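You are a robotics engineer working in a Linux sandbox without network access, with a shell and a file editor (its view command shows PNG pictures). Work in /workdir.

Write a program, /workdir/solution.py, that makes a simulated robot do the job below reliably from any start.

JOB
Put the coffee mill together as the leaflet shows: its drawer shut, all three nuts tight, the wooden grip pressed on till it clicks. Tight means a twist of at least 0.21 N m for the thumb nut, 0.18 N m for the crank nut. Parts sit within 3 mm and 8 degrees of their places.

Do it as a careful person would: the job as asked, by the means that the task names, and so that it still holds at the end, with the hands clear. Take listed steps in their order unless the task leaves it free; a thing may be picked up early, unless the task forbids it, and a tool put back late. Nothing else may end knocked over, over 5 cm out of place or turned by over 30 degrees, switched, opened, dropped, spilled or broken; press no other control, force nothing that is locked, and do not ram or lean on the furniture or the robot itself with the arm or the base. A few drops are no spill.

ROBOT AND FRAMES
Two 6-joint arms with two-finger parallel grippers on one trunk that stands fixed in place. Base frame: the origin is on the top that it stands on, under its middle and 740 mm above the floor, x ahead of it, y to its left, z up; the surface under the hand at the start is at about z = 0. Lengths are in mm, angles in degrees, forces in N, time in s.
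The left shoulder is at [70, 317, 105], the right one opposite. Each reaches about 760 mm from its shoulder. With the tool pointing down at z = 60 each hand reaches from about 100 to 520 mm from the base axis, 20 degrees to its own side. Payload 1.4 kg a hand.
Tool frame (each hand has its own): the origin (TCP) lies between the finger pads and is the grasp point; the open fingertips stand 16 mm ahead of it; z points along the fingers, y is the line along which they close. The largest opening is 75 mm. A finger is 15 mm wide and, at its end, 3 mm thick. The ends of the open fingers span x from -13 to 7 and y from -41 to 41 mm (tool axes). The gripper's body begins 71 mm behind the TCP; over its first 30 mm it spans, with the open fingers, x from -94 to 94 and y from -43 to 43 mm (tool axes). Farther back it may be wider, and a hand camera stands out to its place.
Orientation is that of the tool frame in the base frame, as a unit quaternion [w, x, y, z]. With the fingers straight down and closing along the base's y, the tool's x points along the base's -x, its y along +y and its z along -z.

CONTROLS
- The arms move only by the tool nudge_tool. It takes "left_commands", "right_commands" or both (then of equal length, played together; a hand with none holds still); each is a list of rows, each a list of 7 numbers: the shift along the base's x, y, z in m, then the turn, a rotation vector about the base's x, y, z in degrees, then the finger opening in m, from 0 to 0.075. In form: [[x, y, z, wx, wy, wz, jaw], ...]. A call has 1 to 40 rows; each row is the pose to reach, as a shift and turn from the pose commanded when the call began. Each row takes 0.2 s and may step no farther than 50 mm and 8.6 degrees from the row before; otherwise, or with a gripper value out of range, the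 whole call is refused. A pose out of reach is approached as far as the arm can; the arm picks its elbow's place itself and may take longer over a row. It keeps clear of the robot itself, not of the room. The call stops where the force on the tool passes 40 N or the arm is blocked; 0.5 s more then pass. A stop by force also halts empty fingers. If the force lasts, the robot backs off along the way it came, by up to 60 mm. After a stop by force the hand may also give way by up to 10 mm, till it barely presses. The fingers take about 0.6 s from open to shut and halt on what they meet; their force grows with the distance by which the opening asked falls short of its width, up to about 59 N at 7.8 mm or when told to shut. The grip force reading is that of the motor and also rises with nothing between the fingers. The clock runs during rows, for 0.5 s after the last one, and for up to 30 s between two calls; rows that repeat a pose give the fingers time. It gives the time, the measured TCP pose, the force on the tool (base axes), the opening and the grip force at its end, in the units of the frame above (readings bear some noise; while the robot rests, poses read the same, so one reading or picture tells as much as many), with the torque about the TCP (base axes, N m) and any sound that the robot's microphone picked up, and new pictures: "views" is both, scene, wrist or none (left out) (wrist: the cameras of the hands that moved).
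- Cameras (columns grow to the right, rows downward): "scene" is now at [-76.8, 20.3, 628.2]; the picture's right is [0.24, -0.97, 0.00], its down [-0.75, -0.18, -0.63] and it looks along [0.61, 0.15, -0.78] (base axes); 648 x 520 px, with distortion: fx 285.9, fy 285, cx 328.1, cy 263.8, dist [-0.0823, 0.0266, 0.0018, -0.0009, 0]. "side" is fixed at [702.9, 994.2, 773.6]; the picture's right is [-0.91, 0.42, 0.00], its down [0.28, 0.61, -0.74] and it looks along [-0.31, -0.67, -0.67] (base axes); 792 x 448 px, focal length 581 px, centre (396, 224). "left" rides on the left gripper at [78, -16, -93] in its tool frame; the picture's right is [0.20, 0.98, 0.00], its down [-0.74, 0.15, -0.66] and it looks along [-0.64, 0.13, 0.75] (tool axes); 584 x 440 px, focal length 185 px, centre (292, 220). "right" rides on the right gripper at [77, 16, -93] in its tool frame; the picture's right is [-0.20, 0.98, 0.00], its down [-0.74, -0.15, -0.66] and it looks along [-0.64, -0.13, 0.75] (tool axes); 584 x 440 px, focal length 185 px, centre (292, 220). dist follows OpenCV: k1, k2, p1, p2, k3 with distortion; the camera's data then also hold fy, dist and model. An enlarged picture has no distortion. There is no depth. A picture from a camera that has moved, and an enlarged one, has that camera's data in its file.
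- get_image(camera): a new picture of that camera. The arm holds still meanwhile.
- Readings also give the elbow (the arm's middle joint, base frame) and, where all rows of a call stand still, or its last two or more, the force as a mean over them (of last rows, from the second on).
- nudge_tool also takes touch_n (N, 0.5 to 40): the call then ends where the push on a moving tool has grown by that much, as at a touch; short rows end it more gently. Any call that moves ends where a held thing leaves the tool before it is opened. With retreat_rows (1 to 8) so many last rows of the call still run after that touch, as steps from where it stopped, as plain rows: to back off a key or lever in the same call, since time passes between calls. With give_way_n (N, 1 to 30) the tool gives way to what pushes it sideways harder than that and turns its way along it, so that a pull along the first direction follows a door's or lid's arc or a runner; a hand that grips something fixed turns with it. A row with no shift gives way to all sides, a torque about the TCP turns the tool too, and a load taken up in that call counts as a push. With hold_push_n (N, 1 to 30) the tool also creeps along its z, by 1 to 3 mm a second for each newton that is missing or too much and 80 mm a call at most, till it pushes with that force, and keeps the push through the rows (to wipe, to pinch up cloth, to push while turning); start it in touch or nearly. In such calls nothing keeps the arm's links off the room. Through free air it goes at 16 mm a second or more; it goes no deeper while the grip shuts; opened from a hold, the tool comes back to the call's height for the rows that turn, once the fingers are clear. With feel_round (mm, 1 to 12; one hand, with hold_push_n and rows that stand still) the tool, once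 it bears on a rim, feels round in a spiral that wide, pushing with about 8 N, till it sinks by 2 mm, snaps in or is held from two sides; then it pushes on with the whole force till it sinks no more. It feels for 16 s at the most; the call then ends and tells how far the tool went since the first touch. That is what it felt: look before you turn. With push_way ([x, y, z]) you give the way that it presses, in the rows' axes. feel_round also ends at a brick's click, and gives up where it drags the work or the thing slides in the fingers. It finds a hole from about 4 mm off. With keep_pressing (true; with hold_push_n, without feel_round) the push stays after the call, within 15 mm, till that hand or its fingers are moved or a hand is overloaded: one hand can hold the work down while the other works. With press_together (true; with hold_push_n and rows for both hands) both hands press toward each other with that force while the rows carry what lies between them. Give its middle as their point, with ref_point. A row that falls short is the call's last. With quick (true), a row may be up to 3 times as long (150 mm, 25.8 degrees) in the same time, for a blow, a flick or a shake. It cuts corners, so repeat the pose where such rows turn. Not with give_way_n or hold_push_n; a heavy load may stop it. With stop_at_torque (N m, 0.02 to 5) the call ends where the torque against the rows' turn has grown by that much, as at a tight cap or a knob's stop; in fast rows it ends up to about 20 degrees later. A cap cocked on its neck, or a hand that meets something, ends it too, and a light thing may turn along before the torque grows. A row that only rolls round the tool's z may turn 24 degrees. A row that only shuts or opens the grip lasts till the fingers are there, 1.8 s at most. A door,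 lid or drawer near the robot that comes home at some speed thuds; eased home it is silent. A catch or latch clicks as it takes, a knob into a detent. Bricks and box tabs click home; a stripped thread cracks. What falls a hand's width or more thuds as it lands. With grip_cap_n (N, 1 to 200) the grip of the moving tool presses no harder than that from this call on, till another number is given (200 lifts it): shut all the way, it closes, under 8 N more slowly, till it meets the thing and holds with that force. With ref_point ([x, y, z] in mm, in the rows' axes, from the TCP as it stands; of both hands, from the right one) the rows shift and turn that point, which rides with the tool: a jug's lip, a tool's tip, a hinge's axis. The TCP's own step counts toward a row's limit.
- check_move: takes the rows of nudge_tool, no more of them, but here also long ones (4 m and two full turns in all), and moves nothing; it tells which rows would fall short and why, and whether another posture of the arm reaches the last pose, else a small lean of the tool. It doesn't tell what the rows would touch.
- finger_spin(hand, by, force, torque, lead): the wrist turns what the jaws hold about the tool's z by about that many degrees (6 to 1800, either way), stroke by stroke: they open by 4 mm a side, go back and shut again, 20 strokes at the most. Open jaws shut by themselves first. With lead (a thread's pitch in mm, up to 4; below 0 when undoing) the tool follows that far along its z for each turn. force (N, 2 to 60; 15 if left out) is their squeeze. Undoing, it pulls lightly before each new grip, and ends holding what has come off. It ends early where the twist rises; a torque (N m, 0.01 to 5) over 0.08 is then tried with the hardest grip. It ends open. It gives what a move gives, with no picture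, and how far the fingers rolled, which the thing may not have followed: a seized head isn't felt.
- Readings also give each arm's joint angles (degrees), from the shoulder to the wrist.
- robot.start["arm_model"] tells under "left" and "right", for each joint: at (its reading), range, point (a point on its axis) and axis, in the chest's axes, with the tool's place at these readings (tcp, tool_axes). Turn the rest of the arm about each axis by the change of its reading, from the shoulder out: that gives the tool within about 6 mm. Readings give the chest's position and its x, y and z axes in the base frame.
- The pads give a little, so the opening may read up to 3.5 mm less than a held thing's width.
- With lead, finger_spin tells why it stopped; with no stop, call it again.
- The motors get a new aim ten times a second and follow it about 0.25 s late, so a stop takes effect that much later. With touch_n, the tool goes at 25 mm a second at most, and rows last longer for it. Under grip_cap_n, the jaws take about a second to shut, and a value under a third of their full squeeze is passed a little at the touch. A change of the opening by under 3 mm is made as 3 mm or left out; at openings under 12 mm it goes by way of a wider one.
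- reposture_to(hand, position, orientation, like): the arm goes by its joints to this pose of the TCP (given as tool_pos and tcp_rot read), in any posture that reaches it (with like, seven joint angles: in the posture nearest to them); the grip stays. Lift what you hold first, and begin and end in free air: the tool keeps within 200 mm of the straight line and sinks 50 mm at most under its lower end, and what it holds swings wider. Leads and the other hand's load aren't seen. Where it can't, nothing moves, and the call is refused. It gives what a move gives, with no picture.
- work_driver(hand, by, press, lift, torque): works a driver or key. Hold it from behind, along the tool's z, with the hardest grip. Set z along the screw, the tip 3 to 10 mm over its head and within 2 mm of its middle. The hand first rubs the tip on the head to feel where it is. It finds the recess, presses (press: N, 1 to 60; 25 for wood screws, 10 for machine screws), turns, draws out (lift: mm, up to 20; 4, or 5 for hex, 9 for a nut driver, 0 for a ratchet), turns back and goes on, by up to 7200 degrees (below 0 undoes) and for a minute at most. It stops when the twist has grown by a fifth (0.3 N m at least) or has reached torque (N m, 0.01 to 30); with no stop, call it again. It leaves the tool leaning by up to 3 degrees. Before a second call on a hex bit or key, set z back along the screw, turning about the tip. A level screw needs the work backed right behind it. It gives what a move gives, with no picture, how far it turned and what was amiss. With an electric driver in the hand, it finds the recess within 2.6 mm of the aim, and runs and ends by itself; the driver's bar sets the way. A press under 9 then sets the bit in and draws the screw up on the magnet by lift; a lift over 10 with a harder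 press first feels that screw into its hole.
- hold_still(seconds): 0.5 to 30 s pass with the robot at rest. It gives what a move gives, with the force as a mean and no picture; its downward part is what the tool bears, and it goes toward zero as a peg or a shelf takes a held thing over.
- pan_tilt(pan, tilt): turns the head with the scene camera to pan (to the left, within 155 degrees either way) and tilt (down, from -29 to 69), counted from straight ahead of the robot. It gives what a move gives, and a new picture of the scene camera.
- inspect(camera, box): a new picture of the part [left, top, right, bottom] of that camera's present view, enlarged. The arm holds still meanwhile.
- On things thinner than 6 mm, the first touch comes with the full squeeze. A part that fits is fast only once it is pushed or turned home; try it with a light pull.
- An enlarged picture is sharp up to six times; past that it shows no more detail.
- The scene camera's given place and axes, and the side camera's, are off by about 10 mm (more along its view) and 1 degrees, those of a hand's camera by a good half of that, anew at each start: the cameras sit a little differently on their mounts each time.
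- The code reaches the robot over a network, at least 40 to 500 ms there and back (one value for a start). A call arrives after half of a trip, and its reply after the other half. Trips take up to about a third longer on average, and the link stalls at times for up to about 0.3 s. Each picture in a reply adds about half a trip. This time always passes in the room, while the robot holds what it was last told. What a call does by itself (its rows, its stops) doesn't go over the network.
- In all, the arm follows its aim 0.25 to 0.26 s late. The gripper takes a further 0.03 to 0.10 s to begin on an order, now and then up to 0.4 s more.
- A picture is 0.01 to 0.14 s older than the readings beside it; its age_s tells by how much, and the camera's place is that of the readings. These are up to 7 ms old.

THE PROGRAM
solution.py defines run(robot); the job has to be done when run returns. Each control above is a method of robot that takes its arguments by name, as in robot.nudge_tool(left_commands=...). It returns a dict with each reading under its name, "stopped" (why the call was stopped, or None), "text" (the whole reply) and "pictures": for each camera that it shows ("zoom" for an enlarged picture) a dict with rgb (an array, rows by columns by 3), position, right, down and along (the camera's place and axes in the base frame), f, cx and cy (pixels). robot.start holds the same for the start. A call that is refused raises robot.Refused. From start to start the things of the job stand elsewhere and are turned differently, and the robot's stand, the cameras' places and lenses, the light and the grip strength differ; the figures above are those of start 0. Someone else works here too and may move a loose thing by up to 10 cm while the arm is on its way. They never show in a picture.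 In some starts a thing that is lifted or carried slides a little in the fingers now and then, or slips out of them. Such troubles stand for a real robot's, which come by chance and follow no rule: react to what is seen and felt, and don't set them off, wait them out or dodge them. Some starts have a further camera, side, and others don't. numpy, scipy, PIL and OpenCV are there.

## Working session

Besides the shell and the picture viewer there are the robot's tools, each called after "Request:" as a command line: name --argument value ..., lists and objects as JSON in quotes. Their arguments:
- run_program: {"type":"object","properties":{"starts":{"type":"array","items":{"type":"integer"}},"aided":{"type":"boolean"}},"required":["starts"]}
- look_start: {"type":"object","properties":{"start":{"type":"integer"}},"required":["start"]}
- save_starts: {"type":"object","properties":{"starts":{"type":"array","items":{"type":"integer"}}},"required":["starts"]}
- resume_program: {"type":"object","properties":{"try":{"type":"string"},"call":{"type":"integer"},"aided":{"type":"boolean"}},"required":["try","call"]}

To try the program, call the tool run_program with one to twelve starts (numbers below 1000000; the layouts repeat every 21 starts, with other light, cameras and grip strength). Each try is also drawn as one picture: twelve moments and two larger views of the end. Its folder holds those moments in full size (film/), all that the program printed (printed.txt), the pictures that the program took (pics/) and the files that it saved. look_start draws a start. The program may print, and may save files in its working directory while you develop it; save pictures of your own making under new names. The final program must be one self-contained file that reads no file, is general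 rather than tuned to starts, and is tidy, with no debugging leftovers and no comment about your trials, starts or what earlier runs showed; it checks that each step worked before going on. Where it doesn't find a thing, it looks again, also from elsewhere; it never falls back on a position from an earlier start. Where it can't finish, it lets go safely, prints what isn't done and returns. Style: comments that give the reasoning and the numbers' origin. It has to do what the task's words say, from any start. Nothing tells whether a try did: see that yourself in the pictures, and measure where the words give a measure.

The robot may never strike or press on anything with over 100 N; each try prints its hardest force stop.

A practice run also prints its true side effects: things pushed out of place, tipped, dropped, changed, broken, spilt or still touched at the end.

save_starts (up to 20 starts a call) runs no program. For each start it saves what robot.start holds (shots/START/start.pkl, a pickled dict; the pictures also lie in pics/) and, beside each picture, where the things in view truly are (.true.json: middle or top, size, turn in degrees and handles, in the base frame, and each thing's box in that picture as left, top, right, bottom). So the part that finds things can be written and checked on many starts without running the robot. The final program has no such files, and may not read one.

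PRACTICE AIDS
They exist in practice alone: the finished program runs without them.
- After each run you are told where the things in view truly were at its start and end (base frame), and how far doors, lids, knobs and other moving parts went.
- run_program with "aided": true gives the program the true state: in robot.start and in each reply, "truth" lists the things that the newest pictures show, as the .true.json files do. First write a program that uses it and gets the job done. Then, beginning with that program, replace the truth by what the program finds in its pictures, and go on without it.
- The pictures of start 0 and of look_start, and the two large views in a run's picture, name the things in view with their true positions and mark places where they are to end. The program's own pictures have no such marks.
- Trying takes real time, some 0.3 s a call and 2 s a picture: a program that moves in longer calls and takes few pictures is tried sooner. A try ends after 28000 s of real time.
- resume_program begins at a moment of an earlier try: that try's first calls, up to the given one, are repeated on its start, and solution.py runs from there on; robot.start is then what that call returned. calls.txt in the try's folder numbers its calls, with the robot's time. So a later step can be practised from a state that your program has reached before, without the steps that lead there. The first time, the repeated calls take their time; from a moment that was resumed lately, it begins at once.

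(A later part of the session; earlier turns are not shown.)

```bash
cd /workdir; cat src/h_bench.py src/i_survey.py
```

```text
# --------------------------------------------------------------------------------------
# The bench: where the things are, and looking at them with the hand cameras.
# --------------------------------------------------------------------------------------

class Thing:
    """A part. It lies loose on the table, is held by an arm, or sits in the case."""

    def __init__(self, kind, T, bench):
        self.kind, self.bench, self.lying = kind, bench, T
        self.seat = self.holder = None          # its pose in the case's frame; the arm that holds it
        self.doubt = 5.0                        # how far off its place on the table may be

    def placed(self, x=None):
        """Its pose under a state of the calibration."""
        bearings = self.bench.bearings
        if self.holder:
            return bearings.tool(self.holder.side, self.holder.q, x) @ self.holder.hold
        if self.kind is CASE:
            return bearings.case(x)
        return self.lying if self.seat is None else bearings.case(x) @ self.seat

    T = property(placed)

    @property
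    def middle(self):
        return apply(self.T, self.kind.middle)

    @property
    def loose(self):
        return self.seat is None and not self.holder and self.kind not in (CASE, BLOCK)

    def blocks(self):
        if tilt_of(self.T) < 20:
            return placed_blocks(self.kind.blocks, flat(*self.T[:2, 3], yaw_of(self.T), self.T[2, 3]))
        # Tipped over, it takes up the box that holds it.
        frame = flat(*self.middle[:2], heading(self.T[:3, 2]))
        points = apply(inv(frame) @ self.T, self.kind.mesh.points)
        return placed_blocks([slab(*np.c_[points.min(0), points.max(0)].ravel())], frame)


def on_the_table(view, kind, T, rough):
    """A fitted pose, moved along the line of sight and levelled till it lies as the rough one does."""
    eye, middle, wanted = view.camera[:3, 3], apply(T, kind.middle), apply(rough, kind.middle)
    middle = eye + (middle - eye) * (wanted[2] - eye[2]) / (middle[2] - eye[2])
    return shifted(turned(rough, rotvec(T @ inv(rough))[2] * Z, wanted), middle - wanted)


class Bench(Rig):
    def __init__(self, robot):
        super().__init__(robot)
        self.things, self.table_tints = [], {}

    def surroundings(self):
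        """Blocks to keep out of, besides the things."""
        return []

    def the(self, kind):
        return next(thing for thing in self.things if thing.kind is kind)

    def arm_balls(self, side, q, gap):
        """A whole arm, more coarsely."""
        links, T = link_balls(side, q)
        hand = hand_balls(gap, self.bearings.mount(side)[:3, 3])[::-3]
        return np.vstack([links, np.c_[apply(T, hand[:, :3]), hand[:, 3] + 5]])

    def room(self, arm, skip=(), extra=()):
        other = self.arms[SIDES[arm.side == "left"]]
        blocks = [thing.blocks() for thing in self.things if thing not in skip and thing is not arm.held]
        return Room(arm.side, self.bearings.mount(arm.side)[:3, 3], blocks + list(extra),
                    self.arm_balls(other.side, other.true_q, other.gap), self.surroundings())

    def travel(self, arm, T, jaw=None, pace=1.0):
        """Go to a pose by a path that keeps clear of everything."""
        load = None
        if arm.held:
            load = balls_of(arm.held.kind)
            load[:, :3] = apply(arm.hold, load[:, :3])
        goal = solve_arm(arm.side, T)
        path = None if goal is None else self.room(arm).path(arm.true_q, goal, arm.gap if jaw is None else max(arm.gap, jaw), load)
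        if path is None:
            raise Trouble("there is no free path")
        arm.follow(path, pace, jaw, rest=1)

    def others_than(self, *things, near=None):
        """The meshes that may hide something near a point."""
        return [(other.kind.mesh, other.T) for other in self.things
                if other not in things and norm((other.middle - near)[:2]) < 140 + other.kind.radius]

    def look(self, name, points=None, around=0.0):
        return self.blank_arms(super().look(name, points, around))

    def blank_arms(self, view):
        for side, arm in self.arms.items():
            links, T = link_balls(side, arm.true_q)
            hand = hand_balls(arm.gap, self.bearings.mount(side)[:3, 3])
            hand[:, :3] = apply(T, hand[:, :3])
            for balls in (links[:5], links[4:6], links[5:10]) + (() if side == view.name else (links[9:], hand[:-8], hand[-8:])):
                fill(view.blind, view, (balls[:, None, :3] + balls[:, 3:, None] * SPHERE).reshape(-1, 3), grow=4)
        return view

    def colours(self, view, without=()):
        """A view's colours, with the robot and the known things covered."""
        if view.name not in self.table_tints:
            self.table_tints[view.name] = table_tint(view)
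        colours = Colours(view, self.table_tints[view.name])
        for mesh in view.hiders:
            fill(colours.covered, view, apply(view.camera, mesh.points), mesh.faces, 1.5)
        for mesh in FIXTURES:
            fill(colours.covered, view, mesh.points, grow=5)
        for thing in self.things:
            if thing not in without:
                self.cover(colours, thing)
        return colours

    @staticmethod
    def cover(colours, thing):
        mesh = thing.kind.mesh
        if thing.kind is LEAFLET:
            fill(colours.covered, colours.view, apply(thing.T, np.vstack([mesh.points, [(-210, 195, 0), (210, 195, 0)]])), grow=8)
        else:
            fill(colours.covered, colours.view, apply(thing.T, mesh.points), mesh.faces, 3.5)

    def spare(self, name, thing):
        """Millimetres to leave around a thing so that it is surely in an enlarged picture."""
        doubt = self.bearings.doubt(Viewpoint(name, self.given(name), self.bearings), thing.placed, thing.middle)
        return 4 + 3 * math.sqrt(np.trace(doubt[:3, :3]) / 3)

    def sight_case(self, name):
        """Learn from a picture of the case. Gives the fit, or None."""
        case = self.the(CASE)
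        view = self.look(name, apply(case.T, CASE.mesh.points), self.spare(name, case))
        return self.bearings.learn(view, CASE.mesh, self.bearings.case, self.others_than(case, near=case.middle))

    def sight_fingers(self, arm):
        """Learn the camera's mount from a picture of the fingers."""
        tips = [(x, y * (arm.gap / 2 + 8), z) for x, z in ((0, 15), (0, -35), (-35, -30)) for y in (-1, 1)]
        view = self.look(arm.side, apply(arm.T, tips), 14)
        view.hiders = []
        return self.bearings.learn(view, finger_mesh(arm.gap), lambda x: self.bearings.tool(arm.side, view.given, x),
                                   noise=spread(0.5, 0.3), least=0.6)

    def sight_loose(self, thing, name):
        """Fit a thing on the table where it is thought to be. Gives the fit, or None."""
        kind, T = thing.kind, thing.T
        view = self.look(name, apply(T, kind.mesh.points), self.spare(name, thing) + 2.5 * thing.doubt)
        prior = self.bearings.doubt(view, thing.placed, thing.middle) + spread((thing.doubt, thing.doubt, 0.3), (0.2, 0.2, 1.5 * thing.doubt))
        fit = locate(view, kind.mesh, T, prior, thing.middle, self.others_than(thing, near=thing.middle), tries=4, restarts=6)
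        return fit if fit.cover > 0.45 and fit.strain < 5 else None

    def sight_held(self, arm, view=None, slip=1.0):
        """Measure how the thing sits in the fingers. The pads fix its sideways place, but it
        may have slid on them or turned about the line on which they close."""
        thing = arm.held
        view = view or self.look(arm.side, apply(thing.T, thing.kind.mesh.points), 4 + 4 * slip)
        prior = spread((0.15 * slip, 0.6, 1.5 * slip), (1.0, 3 * slip, 1.5), rz(heading(arm.T[:3, 1]) - 90))
        fit = locate(view, thing.kind.mesh, thing.T, prior, apply(arm.T, (0, 0, 8)), self.others_than(thing, near=thing.middle),
                     tries=3, restarts=6)
        if fit.cover < 0.4:
            return None
        arm.hold = inv(arm.T) @ fit.T
        return fit


# --------------------------------------------------------------------------------------
# Finding the things.
# --------------------------------------------------------------------------------------

WANTED = (LEAFLET, CASE, BLOCK, DRAWER, HOPPER, CRANK, COVER, BURR, GRIND_RING, GRIP, THUMB_NUT, THUMB_NUT,
          CRANK_NUT, LOCK_RING, CONE, SLEEVE, WASHER)


def parked(side, azimuth):
    """Drawn back and up, over everything but the leaflet."""
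    return pose(ARM_FOOT[side] * (1, 1, 0) + 190 * along(azimuth) + 270 * Z, tool_rot(azimuth, 45))


class Survey(Bench):
    def __init__(self, robot):
        super().__init__(robot)
        self.table = None           # the table's outline, as far as it has been seen
        self.refuted = []           # (kind, place) of finds that a closer look didn't bear out

    def missing(self):
        kinds = list(WANTED)
        for thing in self.things:
            if thing.kind in kinds:
                kinds.remove(thing.kind)
        return kinds

    def surroundings(self):
        """The wall behind the leaflet, and a ceiling over whatever hasn't been found yet."""
        blocks = []
        missing = [kind for kind in self.missing() if kind is not LEAFLET]
        if missing:
            tallest = max(SPINDLE_IN_BLOCK + SPINDLE_LENGTH if kind is BLOCK else kind.height for kind in missing)
            blocks.append(placed_blocks([slab(-2000, 2000, -2000, 2000, 0, tallest)], np.eye(4)))
        if LEAFLET not in self.missing():
            T = self.the(LEAFLET).T
            edge = max(((self.table - T[:2, 3]) @ T[:2, 1]).max(), LEAFLET.blocks[0, 1] * 2)
            blocks.append(placed_blocks([slab(-2000, 2000, edge, edge + 500, 0, 2000)], T))
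        return blocks

    def on_table(self, points):
        """How far inside the table's outline these points lie."""
        sides = np.roll(self.table, -1, 0) - self.table
        inward = np.c_[-sides[:, 1], sides[:, 0]] / np.linalg.norm(sides, axis=1, keepdims=True)
        return ((np.atleast_2d(points)[:, None, :2] - self.table) * inward).sum(2).min(1)

    def trace_table(self, colours):
        rim = colours.view.on_level(colours.table_hull, 0)[:, :2]
        rim = np.vstack([rim] + ([] if self.table is None else [self.table]))
        self.table = cv2.convexHull(np.clip(rim, -2000, 2000).astype(np.float32))[:, 0].astype(float)

    def park(self, *arms):
        """Out of the scene camera's way: straight ahead, or as near to that as the room allows."""
        for arm in arms or self.arms.values():
            room = self.room(arm)
            poses = [parked(arm.side, azimuth) for azimuth in (5, 15, -10, 30, -25, 45)]
            T = max(poses, key=lambda T: min(room.at(T, 75), 35))
            if apart(T, arm.T)[0] > 15:
                self.travel(arm, T)

    def identify(self, colours, blob, kinds, toppled=False):
        """Which of these kinds shows on this blob, by its colours and then by its edges. Gives the thing or None."""
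        view, guesses = colours.view, []
        for kind in set(kinds):
            if colours.area(kind.paint, blob) > 0.2 * kind.paint_area:
                for stance in kind.stances[:None if toppled else 1]:
                    guesses += [(score, kind, T) for score, T in colours.guess(kind, stance, blob)[:3] if score > 0.25]
        guesses.sort(key=lambda guess: -guess[0])
        best, found = 1.15, None
        for score, kind, T in guesses[:6]:
            if score < guesses[0][0] - 0.25 or any(k is kind and norm(p - T[:3, 3]) < 12 for k, p in self.refuted):
                continue
            thing = Thing(kind, T, self)
            slide = 1.5 + kind.radius / 15
            prior = self.bearings.doubt(view, thing.placed, thing.middle) * 0.25 + spread((slide, slide, 0.3), (0.2, 0.2, 6))
            fit = locate(view, kind.mesh, T, prior, thing.middle, self.others_than(near=thing.middle),
                         (0, -6, 6) if kind.radius > 40 and T[2, 2] > 0.9 else (0,), 3)
            score, shown = colours.agreement(kind.mesh, fit.T)
            self.note(kind, fit, score, shown)
            if fit.cover > 0.35 and score[0] > 0.4 and shown[0] > 0.35 and fit.cover + score[0] > best:
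                # What is largely hidden is left for another camera.
                thing.lying = on_the_table(view, kind, fit.T, T)
                best, found = fit.cover + score[0], thing if shown[0] > 0.65 else None
        return found

    def find_leaflet(self, colours):
        """It is too like the wall to be told by its colour, so its foot is looked for."""
        view, best, found = colours.view, 1.2, None
        bare = colours.like("table")
        for T in colours.straight_feet(420):
            fit = locate(view, LEAFLET.mesh, T, spread((12, 5, 8), (0.6, 0.6, 2), T), tries=3)
            # The fit may catch on the printed frame, so it only tells the place along the foot's line.
            T = shifted(T, T[:3, 0] * (T[:3, 0] @ (on_the_table(view, LEAFLET, fit.T, T) - T)[:3, 3]))
            # A strip of table lies before its foot; behind the board none shows.
            front, face = (view.project(apply(T, [(x, y, z) for x in range(-200, 201, 10) for y, z in rows]))
                           for rows in ([(-20, 0)], [(10, 17), (35, 60), (70, 120), (130, 225)]))
            free = view.sample(front, 1 - colours.covered) * view.inside(front)
            score = (view.sample(front, bare) * free).sum() / (free.sum() + 3) - 3 * view.sample(face, bare).mean()
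            self.note(LEAFLET, fit, [score], [free.mean()])
            if fit.cover > 0.45 and fit.cover + score > best:
                best, found = fit.cover + score, Thing(LEAFLET, T, self)
        if found:
            self.things.append(found)
            self.cover(colours, found)

    def note(self, *a):
        pass

    def adopt(self, thing):
        self.things.append(thing)
        if thing.kind is CASE:
            self.bearings.forget_case(thing.lying, 20, 3)
        if thing.kind is BLOCK and not any(other.kind is SPINDLE for other in self.things):
            self.things.append(Thing(SPINDLE, shifted(thing.T, SPINDLE_IN_BLOCK * Z), self))

    def search(self, name, kinds=WANTED, toppled=False):
        """Look for the missing ones of these kinds with a camera. Gives the wide picture's colours."""
        wide = self.colours(self.look(name))
        if name == "scene":
            self.trace_table(wide)
        if LEAFLET in kinds and LEAFLET in self.missing():
            self.find_leaflet(wide)
        tried = []
        while True:
            wanted = [kind for kind in self.missing() if kind in kinds and kind is not LEAFLET]
            blobs = [(blob, wide.view.on_level(blob.mean(0), 0)) for blob in wide.blobs()] if wanted else []
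            blobs = [(blob, p) for blob, p in blobs if all(norm(p - before) > 12 for before in tried)
                     and min(norm(p - foot) for foot in ARM_FOOT.values()) < 900 and norm(p - wide.view.camera[:3, 3]) < wide.view.f * 4.5
                     and any(wide.area(kind.paint, blob) > 0.1 * kind.paint_area for kind in wanted)]
            if not blobs or len(tried) > 40:
                return wide
            blob, p = blobs[0]
            tried.append(p)
            close = self.colours(self.look(name, wide.view.on_level(blob, 10), 25))
            for blob in close.blobs():
                # What touches the picture's edge gets a picture of its own.
                mine = close.view.inside(blob, 3).all() or norm(close.view.on_level(blob.mean(0), 0) - p) < 40
                while mine and len(blob) > 30:
                    thing = self.identify(close, blob, [kind for kind in wanted if kind in self.missing()], toppled)
                    if not thing:
                        break
                    self.adopt(thing)
                    self.cover(wide, thing)
                    self.cover(close, thing)
                    blob = blob[close.covered[blob[:, 1], blob[:, 0]] == 0]

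    def viewpoints(self, arm, target, distances):
        """Tool poses from which the hand camera sees a point above its fingers, nearest first."""
        room, eye = self.room(arm), self.bearings.mount(arm.side)[:3, 3]
        bearing = heading(target - ARM_FOOT[arm.side])
        for distance in distances:
            found = []
            for swing, down, skew in itertools.product((0, -35, 35, -70, 70), (30, 42, 54, 66, 78), (0, -25, 25)):
                R = tool_rot(bearing + swing + skew, 80 - down)
                T = pose(target - distance * rz(bearing + swing) @ ry(down)[:, 0] - R @ eye, R)
                if slack(arm.side, T) > 5 and room.at(T, 75) > 22:
                    ray = np.linspace(apply(T, eye), target, 40)[:-3]
                    if gaps_to(room.solids, np.c_[ray, np.zeros(len(ray))]).min() > 5:
                        found.append(T)
            if found:
                yield found

    def calibrate(self, arm, count=5):
        """Sight the case from postures as unlike each other as may be."""
        target = apply(self.the(CASE).T, (0, 0, 92))
        rings = self.viewpoints(arm, target, (210, 270, 340, 420, 510, 610, 720))
        poses = [T for ring_ in itertools.islice(rings, 2) for T in ring_]
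        joints = np.array([solve_arm(arm.side, T) for T in poses]).reshape(-1, 6) * (1, 1, 1, 1, 1, 0.6)
        done, unlike = 0, -np.abs(joints - np.median(joints, 0)).sum(1) if poses else []
        for attempt in range(min(len(poses), count + 4)):
            k = int(np.argmax(unlike))
            distances = np.linalg.norm(joints - joints[k], axis=1)
            unlike = np.minimum(unlike, distances) if attempt else distances
            try:
                self.travel(arm, poses[k])
            except Trouble:
                continue
            done += self.sight_case(arm.side) is not None
            if done == count:
                break
        if done < 2:
            raise Trouble(f"the {arm.side} hand's camera can't make out the case")

    def find_all(self, toppled=False):
        """Search till nothing is missing: with the scene camera, then with the hands behind whatever hid the table from it."""
        ticks = np.arange(-900, 900, 25.0)
        cells = np.array([(x, y, 8) for x in ticks for y in ticks])
        reach = np.min([np.linalg.norm(cells - foot, axis=1) for foot in ARM_FOOT.values()], 0)
        cells = cells[(reach < 800) & (reach > 90) & (self.on_table(cells) > 10)]
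        cells = cells[gaps_to(self.room(self.arms["left"]).solids, np.c_[cells, np.full(len(cells), 8)]).min(1) > 0]
        # The parts were laid out around the case, so the cells near it are the likeliest.
        unseen = np.exp(-np.linalg.norm(cells - self.the(CASE).middle, axis=1) / 250)

        def sweep(name):
            wide = self.search(name, toppled=toppled)
            at = wide.view.project(cells)
            near = wide.view.inside(at) & (wide.view.local(cells)[:, 2] > 20) & (np.linalg.norm(wide.view.local(cells), axis=1) < wide.view.f * 4)
            # A blob that wasn't recognised stays worth another look.
            unseen[near] *= 1 - 0.9 * wide.view.sample(at[near], wide.like("table") * (1 - wide.covered))

        sweep("scene")
        for _ in range(16):
            if not self.missing():
                return
            nearness = np.exp(-(np.linalg.norm(cells[:, None] - cells, axis=2) / 50) ** 2).astype(np.float32)
            k = int(np.argmax(unseen * (nearness @ unseen)))
            unseen *= 1 - 0.6 * nearness[k]
            options = [(norm(T[:3, 3] - cells[k]) + 2 * abs(T[2, 2] + 0.9) * 100, arm, T) for arm in self.arms.values()
                       for T in next(self.viewpoints(arm, cells[k], (260, 340, 430, 530)), [])]
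            if options:
                _, arm, T = min(options, key=lambda option: option[0])
                try:
                    self.travel(arm, T)
                except Trouble:
                    continue
                sweep(arm.side)
                if self.missing():
                    self.park(arm)
                    sweep("scene")
        if self.missing():
            raise Trouble("not found: " + ", ".join(kind.name for kind in self.missing()))

    def survey(self):
        for arm in self.arms.values():
            arm.line(shifted(arm.T, 20 * Z))
            arm.follow([arm.true_q, solve_arm(arm.side, parked(arm.side, arm.q[0]))], rest=1)
            for jaw in (45, 75):
                arm.grip(jaw)
                self.sight_fingers(arm)
        self.search("scene", (LEAFLET, CASE))
        if LEAFLET in self.missing():
            raise Trouble("the leaflet isn't in sight")
        self.park()
        self.search("scene", (CASE, BLOCK))
        if CASE in self.missing():
            raise Trouble("the case isn't in sight")
        self.sight_case("scene")
        for arm in sorted(self.arms.values(), key=lambda arm: norm(ARM_FOOT[arm.side] - self.the(CASE).middle)):
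            self.calibrate(arm)
            self.park(arm)
        # The scene camera's place is better known now, so what it saw is looked at anew.
        self.sight_case("scene")
        leaflet = self.the(LEAFLET)
        self.things, self.table = [self.the(CASE)], None
        self.search("scene", (LEAFLET,))
        if LEAFLET in self.missing():
            self.things.append(leaflet)
        self.find_all()
```

```bash
cd /workdir; cat src/j_hands.py src/x_dev.py tmp/lib1.py tmp/s1.py; cat mk py
```

```text
# --------------------------------------------------------------------------------------
# Taking and putting.
# --------------------------------------------------------------------------------------

class Grasp:
    """The tool's pose in a part's frame, with the width between the pads. The fingertips go down
    to `low`; the pads bear on `depth` mm above that, over `point`."""

    def __init__(self, width, low, depth, lean, facing=0.0, point=(0, 0), cost=0.0):
        self.width, self.lean, self.cost = width, lean, cost
        self.opening = min(75.0, width + 16)
        R = tool_rot(facing, lean)
        # The pad's middle line runs 19 degrees off the tool's z, and the tip is 11 mm wide.
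        tip = vec(*point, low + 5.5 * abs(math.sin(math.radians(lean)))) + along(facing) * depth / 2 * math.tan(math.radians(lean - 19))
        self.tool = pose(tip - R @ FINGER_TIP, R)


def likes(kind, step=12):
    """The turns about its own axis that leave a part as it was."""
    return [pose(R=rz(turn)) for turn in range(0, 360, kind.period or step)]


def backed_off(T, distance):
    """The pose from which the tool comes in: between straight above and straight behind."""
    return shifted(T, distance * unit(2 * Z - T[:3, 2]))


class Hands(Bench):
    def settle(self, arm, T, within=0.45, tries=6):
        """The joints stick and stop some 0.5 mm off, at random; nudge them till the TCP is at T."""
        for _ in range(tries):
            miss = T[:3, 3] - arm.T[:3, 3]
            if norm(miss * (1, 1, 0.5)) < within:
                return True
            arm.trim(0.7)
            arm.play([arm.command_for(T)] * 2)
        return False

    def rate(self, room, poses, gap, least=0.5):
        """How good a run of tool poses is, from its clearance and the joints' slack; None if blocked."""
        spare = min(slack(room.side, T) for T in poses)
        if spare < 2:
            return None
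        clear = 99.0
        for T in poses:
            clear = min(clear, room.at(T, gap))
            if clear < least:
                return None
        q = solve_arm(room.side, poses[0])
        return min(clear, 12) + 0.4 * min(spare, 20) - 0.03 * abs(q[5]) - 0.03 * abs(q[4])

    def take_thing(self, arm, thing, grasp, turn):
        """Pick a thing up off the table. `turn` is the like pose of it to which the grasp applies."""
        self.travel(arm, backed_off(thing.T @ turn @ grasp.tool, 40), grasp.opening)
        fit = self.sight_loose(thing, arm.side)
        if fit is None:
            raise Trouble(f"the {thing.kind.name} isn't where it was")
        seen = flat(*fit.p[:2], yaw_of(fit.T) if thing.kind.period else yaw_of(thing.T), fit.p[2]) @ turn
        T = seen @ grasp.tool
        arm.line(backed_off(T, 20), T, speed=60, rest=1)
        self.settle(arm, T, 0.9, 2)
        arm.grip(0)
        if abs(arm.gap - grasp.width + 1) > 3:
            raise Trouble(f"the fingers missed the {thing.kind.name}")
        hold = inv(arm.T) @ seen
        arm.held, arm.hold, thing.holder = thing, hold @ pose(hold[1, :3] * (grasp.tool[:3, 1] @ -grasp.tool[:3, 3] - hold[1, 3])), arm
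        arm.line(shifted(arm.aimed, 30 * Z), speed=60, rest=1)
        arm.trim()
        return self.sight_held(arm)

    def sink(self, arm, T, speed=25):
        """Lower the hand to T. Gives whether it got there: the joints' friction alone leaves it
        up to 1.2 mm short, and beyond that the arm bears on something with 3 N for each mm."""
        arm.line(T, speed=speed, rest=1)
        if 1.0 < arm.T[2, 3] - T[2, 3] < 2.0:
            arm.line(shifted(T, -1.5 * Z), speed=speed, rest=1)
        return arm.T[2, 3] - T[2, 3] < 1.0

    def feel_in(self, arm, T, capture, doubt=(1.5, 0.9), tries=14):
        """Get a bore over its shaft. T is the tool's pose at first touch. The wrist is too soft
        to slide the part about, so it is dabbed down where the hole most likely is; each miss
        rules out what lies within `capture` mm. Gives the pose found, with the part 3.5 mm in."""
        ticks = np.arange(-7, 7.01, 0.35)
        ahead, aside = np.meshgrid(ticks, ticks, indexing="ij")
        axes = rz(heading(T[:3, 1]) - 90)
        belief = (1 + (ahead / doubt[0]) ** 2 / 4 + (aside / doubt[1]) ** 2 / 4) ** -3
        for _ in range(tries):
            best = ndimage.gaussian_filter(belief, capture / 0.7).argmax()
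            aim = shifted(T, axes @ (ahead.flat[best], aside.flat[best], 0))
            # Coming from above, the joints have taken up their play before the last step.
            arm.line(shifted(aim, 8 * Z), shifted(aim, 2.5 * Z), speed=40, rest=1)
            self.settle(arm, shifted(aim, 2.5 * Z), max(0.5, capture / 2.5), 3)
            landed = (arm.T[:3, 3] - T[:3, 3]) @ axes
            if self.sink(arm, shifted(aim, -3.5 * Z)):
                return aim
            belief *= 1 - 0.85 * np.exp(-(((ahead - landed[0]) ** 2 + (aside - landed[1]) ** 2) / capture ** 2) ** 2)
            arm.line(shifted(aim, 5 * Z), speed=40)
        raise Trouble(f"the {arm.held.kind.name} doesn't go on")


# ---- development only ----
import pickle, os
np.set_printoptions(precision=2,suppress=True,linewidth=200)
_LOG=open('log.txt','a')
_CALLS=open('replies.txt','a')
def log(*a):
    print(*a,file=_LOG,flush=True)
def truth_things(t):
    t=t['things'] if isinstance(t,dict) else t
    out={}
    for x in t: out[x['name']+('2' if x['name'] in out else '')]=x
    return out
TRUTH={}; _T0=time.time()
class Spy:
    def __init__(s,robot):
        s._r=robot; s.start=robot.start; s.Refused=robot.Refused; s.n=0; s.calls=0; s.clock=0; s.truth=robot.start.get('truth'); s.last=robot.start
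        if s.truth: TRUTH.update(truth_things(s.truth))
    def __getattr__(s,name):
        f=getattr(s._r,name)
        def call(**k):
            r=f(**k); s.calls+=1; s.clock=r.get('clock',s.clock)
            if 'left_tool_pos' in r: s.last=r
            if r.get('truth'): s.truth=r['truth']; TRUTH.update(truth_things(s.truth))
            extra=[l for l in r['text'].split('\n') if not l.startswith(('left_','right_','chest','clock','head pan','truth'))] if name not in('inspect','get_image') else []
            print('#%d %.1f [%.0f] %s'%(s.calls,s.clock,time.time()-_T0,name),[len(v) if isinstance(v,list) else v for v in k.values()],[l[:400] for l in extra],file=_CALLS,flush=True)
            if r.get('stopped') or any(w in r['text'] for w in ('sound','heard','click','thud','crack')): log('   #%d %.0fs %s'%(s.calls,s.clock,name),r.get('stopped'),extra)
            return r
        return call
_look=Rig.look
def _look2(self,name,points=None,around=0.0):
    v=_look(self,name,points,around); s=self.robot; v.n=s.n
    d=dict(f=v.f,cx=v.centre[0]+.5,cy=v.centre[1]+.5,camera=v.camera,name=name,given=v.given,x=self.bearings.x.copy(),mounts=self.bearings.mounts,truth=s.truth,call=s.calls,
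           q={k:a.q for k,a in self.arms.items()},gap={k:a.gap for k,a in self.arms.items()},T={k:a.T for k,a in self.arms.items()},
           png=cv2.imencode('.png',v.rgb[...,::-1])[1])
    pickle.dump(d,open('v%03d.pkl'%s.n,'wb')); s.n+=1
    return v
Rig.look=_look2
NAMES={'mill case':(CASE,(0,8)),'grounds drawer':(DRAWER,(0,-33.5)),'outer burr':(BURR,(0,0)),'steel spindle':(SPINDLE,(0,0)),'thrust washer':(WASHER,(0,0)),'cone burr':(CONE,(0,0)),'spindle sleeve':(SLEEVE,(0,0)),'red hopper':(HOPPER,(0,0)),'hopper cover':(COVER,(0,0)),'notched grind ring':(GRIND_RING,(0,0)),'lock ring':(LOCK_RING,(0,0)),'crank arm':(CRANK,(-34.5,0)),'thumb nut':(THUMB_NUT,(0,0)),'thumb nut2':(THUMB_NUT,(0,0)),'crank nut':(CRANK_NUT,(0,0)),'wooden crank grip':(GRIP,(0,0))}
def true_pose(n,t=None):
    t=t or TRUTH[n]; k,off=NAMES[n]
    return flat(*t['centre'][:2],t['yaw'],t['foot_top_z'][0])@pose((*off,0))
def tell(b,*names):
    b.robot.get_image(camera='scene'); C=true_pose('mill case')
    for n in names:
        t=TRUTH[n]; T=inv(C)@true_pose(n); log('      truth #%d'%b.robot.calls,n,T[:3,3],'yaw %.0f tilt'%yaw_of(T),t['tilt'],t['foot_top_z'])
def _wrap(cls,name):
    f=getattr(cls,name)
    def w(self,*a,**k):
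        r=f(self,*a,**k); log('    %s v%d #%d'%(name,self.robot.n-1,self.robot.calls),[x.kind.name if isinstance(x,Thing) else x.side if isinstance(x,Arm) else x for x in a if isinstance(x,(Thing,Arm,str))],r and '%.2f n%d s%.1f %s'%(r.cover,r.count,r.strain,r.step)); return r
    setattr(cls,name,w)
for _n in dir(Bench):
    if _n.startswith('sight_'): _wrap(Bench,_n)
def save_state(b,tag):
    r=b.robot; b.robot=None
    try: pickle.dump(b,open('state_%s.pkl'%tag,'wb'))
    except Exception as e: log('no save',e)
    b.robot=r; log('STATE',tag,'call',r.calls,'clock',r.clock)

_play=Arm.play; _K=open('stiff.txt','a')
def _play2(self,*a,**k):
    r=_play(self,*a,**k); q=solve_arm(self.side,self.aim)
    if q is not None: print(self.rig.robot.calls,*np.round(np.r_[self.q,q-self.q,self.force,r[self.side+'_torque']],3),file=_K,flush=True)
    return r
Arm.play=_play2
_sink=Hands.sink
def _sink2(self,arm,T,*a,**k):
    C=inv(self.bearings.case()); H=arm.hold if arm.held else np.eye(4); p0=(C@arm.T@H)[:3,3]; r=_sink(self,arm,T,*a,**k)
    log('     sink #%d'%self.robot.calls,r,p0,'->',(C@arm.T@H)[:3,3],'short %.1f'%(arm.T[2,3]-T[2,3]),'F',arm.force); return r
Hands.sink=_sink2
def eye_pose(side,bear,room,target,az,el,dist,gap=75):
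    """tool pose whose camera looks at target from that direction, target above the fingers"""
    best=None
    for lean in (-10,0,10,20,30,40):
        for df in (0,-25,25):
            R=tool_rot(az+df,lean); eye=target-dist*(rz(az)@vec(math.cos(math.radians(el)),0,-math.sin(math.radians(el))))
            T=pose(eye-R@bear.mount(side)[:3,3],R); l=apply(inv(T),target)-bear.mount(side)[:3,3]
            # angle from the tool axis toward the fingers
            a=math.degrees(math.atan2(-l[0],l[2])); s=math.degrees(math.atan2(l[1],l[2]))
            if not -2<a<24 or abs(s)>35 or room.at(T,gap)<25: continue
            c=abs(a-10)+abs(df)*0.2
            if best is None or c<best[0]: best=(c,T)

def park(side): return pose(ARM_FOOT[side]*(1,1,0)+vec(0,0,270)+190*along(50 if side=='left' else 10),tool_rot(50 if side=='left' else 10,45))
def dump(b,tag):
    d=dict(table=getattr(b,'table',None),tints=b.table_tints,x=b.bearings.x,P=b.bearings.P,mounts=b.bearings.mounts,lenses=b.lenses,truth=TRUTH,things=[(t.kind.name,t.lying,t.seat,t.holder and t.holder.side,t.doubt) for t in b.things],arms={s:(a.aim,a.jaw,a.hold) for s,a in b.arms.items()},calls=b.robot.calls,extra=getattr(b,'extra',{}))
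    b.take(b.robot.hold_still(seconds=0.5)); d['calls']=b.robot.calls
    pickle.dump(d,open('state_%s.pkl'%tag,'wb')); log('STATE',tag,'call',b.robot.calls,'clock',b.robot.clock)
def restore(robot,f,cls=None):
    d=pickle.load(open(f,'rb')); robot=Spy(robot); robot.start=dict(robot.start,pictures=d['lenses']); robot.calls=d['calls']; b=(cls or Hands)(robot); TRUTH.update(d['truth'])
    b.bearings.x,b.bearings.P,b.bearings.mounts=d['x'],d['P'],d['mounts']; K={k.name:k for k in globals().values() if isinstance(k,Kind)}; b.extra=d['extra']; b.table=d.get('table'); b.table_tints=d.get('tints',{})
    for s,(aim,jaw,hold) in d['arms'].items(): b.arms[s].aim,b.arms[s].jaw,b.arms[s].hold=aim,jaw,hold
    for n,T,seat,h,dbt in d['things']:
        t=Thing(K[n],T,b); t.seat=seat; t.doubt=dbt; b.things.append(t)
        if h: t.holder=b.arms[h]; b.arms[h].held=t
    return b
def begin(robot):
    robot=Spy(robot); b=Hands(robot); B=b.bearings
    for side in SIDES: b.travel(b.arms[side],shifted(b.arms[side].T,10*Z)) 
    for side in SIDES:
        a=b.arms[side]; b.sight_fingers(a); a.grip(45); b.sight_fingers(a); a.grip(75)
    def fill():
        b.things=[]
        for n,(k,off) in NAMES.items():
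            if n not in TRUTH: continue
            T=true_pose(n)
            if k is GRIP: T=pose(TRUTH[n]['centre'],rz(TRUTH[n]['yaw'])@ry(86))@pose((0,0,-19))
            b.things.append(Thing(k,T,b))
            if k is SPINDLE: b.things.append(Thing(BLOCK,flat(*T[:2,3],0),b))
    B.forget_case(true_pose('mill case'),0.4,0.4); fill()
    for side in SIDES: b.travel(b.arms[side],park(side))
    robot.get_image(camera='scene'); fill(); b.sight_case('scene')
    side='left'; a=b.arms[side]; target=apply(B.case(),(0,0,60)); h=heading(target-ARM_FOOT[side]); r=norm((target-ARM_FOOT[side])[:2]); n=0
    for az,el,dist in [(h,45,max(300,r-150)),(h+40,50,max(280,r-150)),(h+70,65,270),(h,70,260),(h-70,65,270),(h-40,45,max(300,r-150))]:
        T=eye_pose(side,B,b.room(a),target,az,el,dist)
        if T is None: continue
        b.travel(a,T); b.sight_case(side)
    fill(); log(len(b.things),B.x[:18]); return b
def plan(b,arm,thing,grasps,seats,path):
    """best (grasp, turn, seat)"""
    best=None; r0=b.room(arm,skip=[thing]); C=b.bearings.case()
    for g in grasps:
        picks=[(b.rate(r0,[thing.T@t@g.tool,backed_off(thing.T@t@g.tool,40),shifted(thing.T@t@g.tool,30*Z)],g.opening),i) for i,t in enumerate(likes(thing.kind))]
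        puts=[(b.rate(r0,[C@s@pose(d)@g.tool for d in path],g.width+8),i) for i,s in enumerate(seats)]
        picks=[p for p in picks if p[0] is not None]; puts=[p for p in puts if p[0] is not None]
        if picks and puts:
            c=max(picks)[0]+max(puts)[0]-g.cost
            if best is None or c>best[0]: best=(c,g,likes(thing.kind)[max(picks)[1]],seats[max(puts)[1]])
    log('PLAN',thing.kind.name,best and (round(best[0],1),best[1].lean,round(yaw_of(thing.T@best[2]@best[1].tool)+180),round(yaw_of(C@best[3]@best[1].tool)+180)))
    return best[1:]
def let_go(b,arm,seat,more=14):
    t=arm.held; arm.grip(min(75,arm.gap+more)); t.seat,t.holder,arm.held=seat,None,None
def say(arm,tag,P=None):
    log('   ',tag,'#%d'%arm.rig.robot.calls,'part',(inv(arm.rig.bearings.case())@arm.T@arm.hold)[:3,3],'lag',arm.aim[:3,3]-arm.read[:3,3],rotvec(arm.aim@inv(arm.read)),'F',arm.force,'gap',arm.gap)
def part_at(arm): return (inv(arm.rig.bearings.case())@arm.T@arm.hold)[:3,3]
def peck_map(b,a,T,gate,n,r,sink=3.0,up=3.0,seed=0):
    rng=np.random.default_rng(seed); out=[]
    for k in range(n):
        o=vec(*rng.uniform(-r,r,2),0); a.line(shifted(T,o+(gate+up)*Z),speed=30,rest=1); p0=part_at(a)
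        a.line(shifted(T,o+(gate-sink)*Z),speed=20,rest=1); p1=part_at(a)
        log('   peck',p0,p1,'lag',a.aim[:3,3]-a.read[:3,3],'F',a.force); out.append((p1,o))
        a.line(shifted(T,o+(gate+up)*Z),speed=40)
    return out
def tr(b,n):
    b.robot.get_image(camera='scene'); return (inv(b.bearings.case())@true_pose(n))[:3,3]
def plan2(b,arm,thing,grasps,z,release):
    sp=b.the(SPINDLE); sp.kind=Kind('x',SPINDLE.mesh,[post(3,0,141)]); r=plan(b,arm,thing,grasps,[pose((0,0,z))@k for k in likes(WASHER)],[(0,0,226-z),(0,0,release-z)]); sp.kind=SPINDLE; return r
def ring_down(b,a,t,name,seat,z,release):
    B=b.bearings; top=206
    T=B.case()@seat@inv(a.hold); H=top-z
    a.line(shifted(T,(H+3)*Z),speed=30,rest=1); b.settle(a,shifted(T,(H+3)*Z),0.8,3); say(a,'hover'); tell(b,name,'steel spindle')
    for h in (top-4,top-10,top-16,top-24,release):
        if h<release: continue
        a.line(shifted(T,(h-z)*Z),speed=25,rest=1); say(a,h)
        if a.aim[2,3]-a.read[2,3]<-2.2: break
    tell(b,name,'steel spindle'); b.look('left',t.middle,30); let_go(b,a,seat,10); tell(b,name,'steel spindle')
    a.line(shifted(a.aimed,(top+15-a.T[2,3]+15)*Z)); tell(b,name,'steel spindle'); dump(b,t.kind.name.split()[0])
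def ring_on(b,a,t,name,grasps,z,release):
    B=b.bearings; top=206
    g,turn,seat=plan2(b,a,t,grasps,z,release)
    b.take_thing(a,t,g,turn); log(inv(g.tool)[:3,3],a.hold[:3,3],rotvec(a.hold@g.tool),a.gap)
    b.travel(a,B.case()@seat@pose((0,0,top+12-z))@inv(a.hold)); b.sight_held(a); b.look('left',apply(B.case(),(0,0,top)),25)
    ring_down(b,a,t,name,seat,z,release)
def arc_of(b,a,t,g,P,gap):
    room=b.room(a,skip=[t]); ok=[]
    for th in range(0,360,10):
        T=P@pose(R=rz(th))@g.tool; ok.append(slack(a.side,T)>3 and room.at(T,gap)>1)
    best=(0,0)
    for i in range(36):
        n=0
        while n<36 and ok[(i-n)%36]: n+=1
        best=max(best,(n,i))
    return best[1]*10,(best[0]-1)*10
def nut_truth(b,P):
    b.robot.get_image(camera='scene')
    c=[x for x in b.robot.truth if x['name'].endswith('nut') and norm(vec(*x['centre'][:2])-P[:2,3])<25]
    return [(x['centre'],x['yaw'],x['tilt'],x['foot_top_z']) for x in c]
def tsay(a,tag): log('   ',tag,'#%d'%a.rig.robot.calls,part_at(a),'lag',a.aim[:3,3]-a.read[:3,3],rotvec(a.aim@inv(a.read)),'F',a.force,'M',a.rig.robot.last[a.side+'_torque'],'gap',a.gap)
def note(self,kind,fit,score,shown): log('      try v%d'%(self.robot.n-1),kind.name,fit.p,'cover %.2f n%d col %.2f shown %.2f'%(fit.cover,fit.count,score[0],shown[0]))
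Survey.note=note
_adopt=Survey.adopt
def adopt(self,t):
    _adopt(self,t); log('   FOUND',t.kind.name,t.middle,'%.0f'%yaw_of(t.T))
Survey.adopt=adopt
def score_survey(b):
    for t in b.things:
        c=[(norm(apply(t.T,t.kind.middle)[:2]-x['centre'][:2]),n,x) for n,x in TRUTH.items() if n in NAMES and NAMES[n][0] is t.kind]
        if c:
            d,n,x=min(c,key=lambda c:c[0]); log('RES',n,apply(t.T,t.kind.middle)[:2]-x['centre'][:2],'%.0f'%(wrap(yaw_of(t.T)-x['yaw'],t.kind.period) if t.kind.period else 0),'BAD' if d>20 else '')
    log('RES missing',[k.name for k in b.missing()],'clock',b.robot.clock,'cpu',time.process_time(),'pics',b.robot.n)
def run(robot):
    robot=Spy(robot); b=Survey(robot)
    try: b.survey()
    except Trouble as e: log('RES TROUBLE',e)
    score_survey(b); dump(b,'survey')
#!/bin/bash
cd /workdir; cat src/[a-w]_*.py src/x_dev.py "$@" > solution.py; python3 -m py_compile solution.py
#!/bin/bash
cd /workdir; rm -f tmp/a.png; PYTHONPATH=$PYTHONPATH:/workdir OMP_NUM_THREADS=1 OPENBLAS_NUM_THREADS=1 exec python3 "$@"
```

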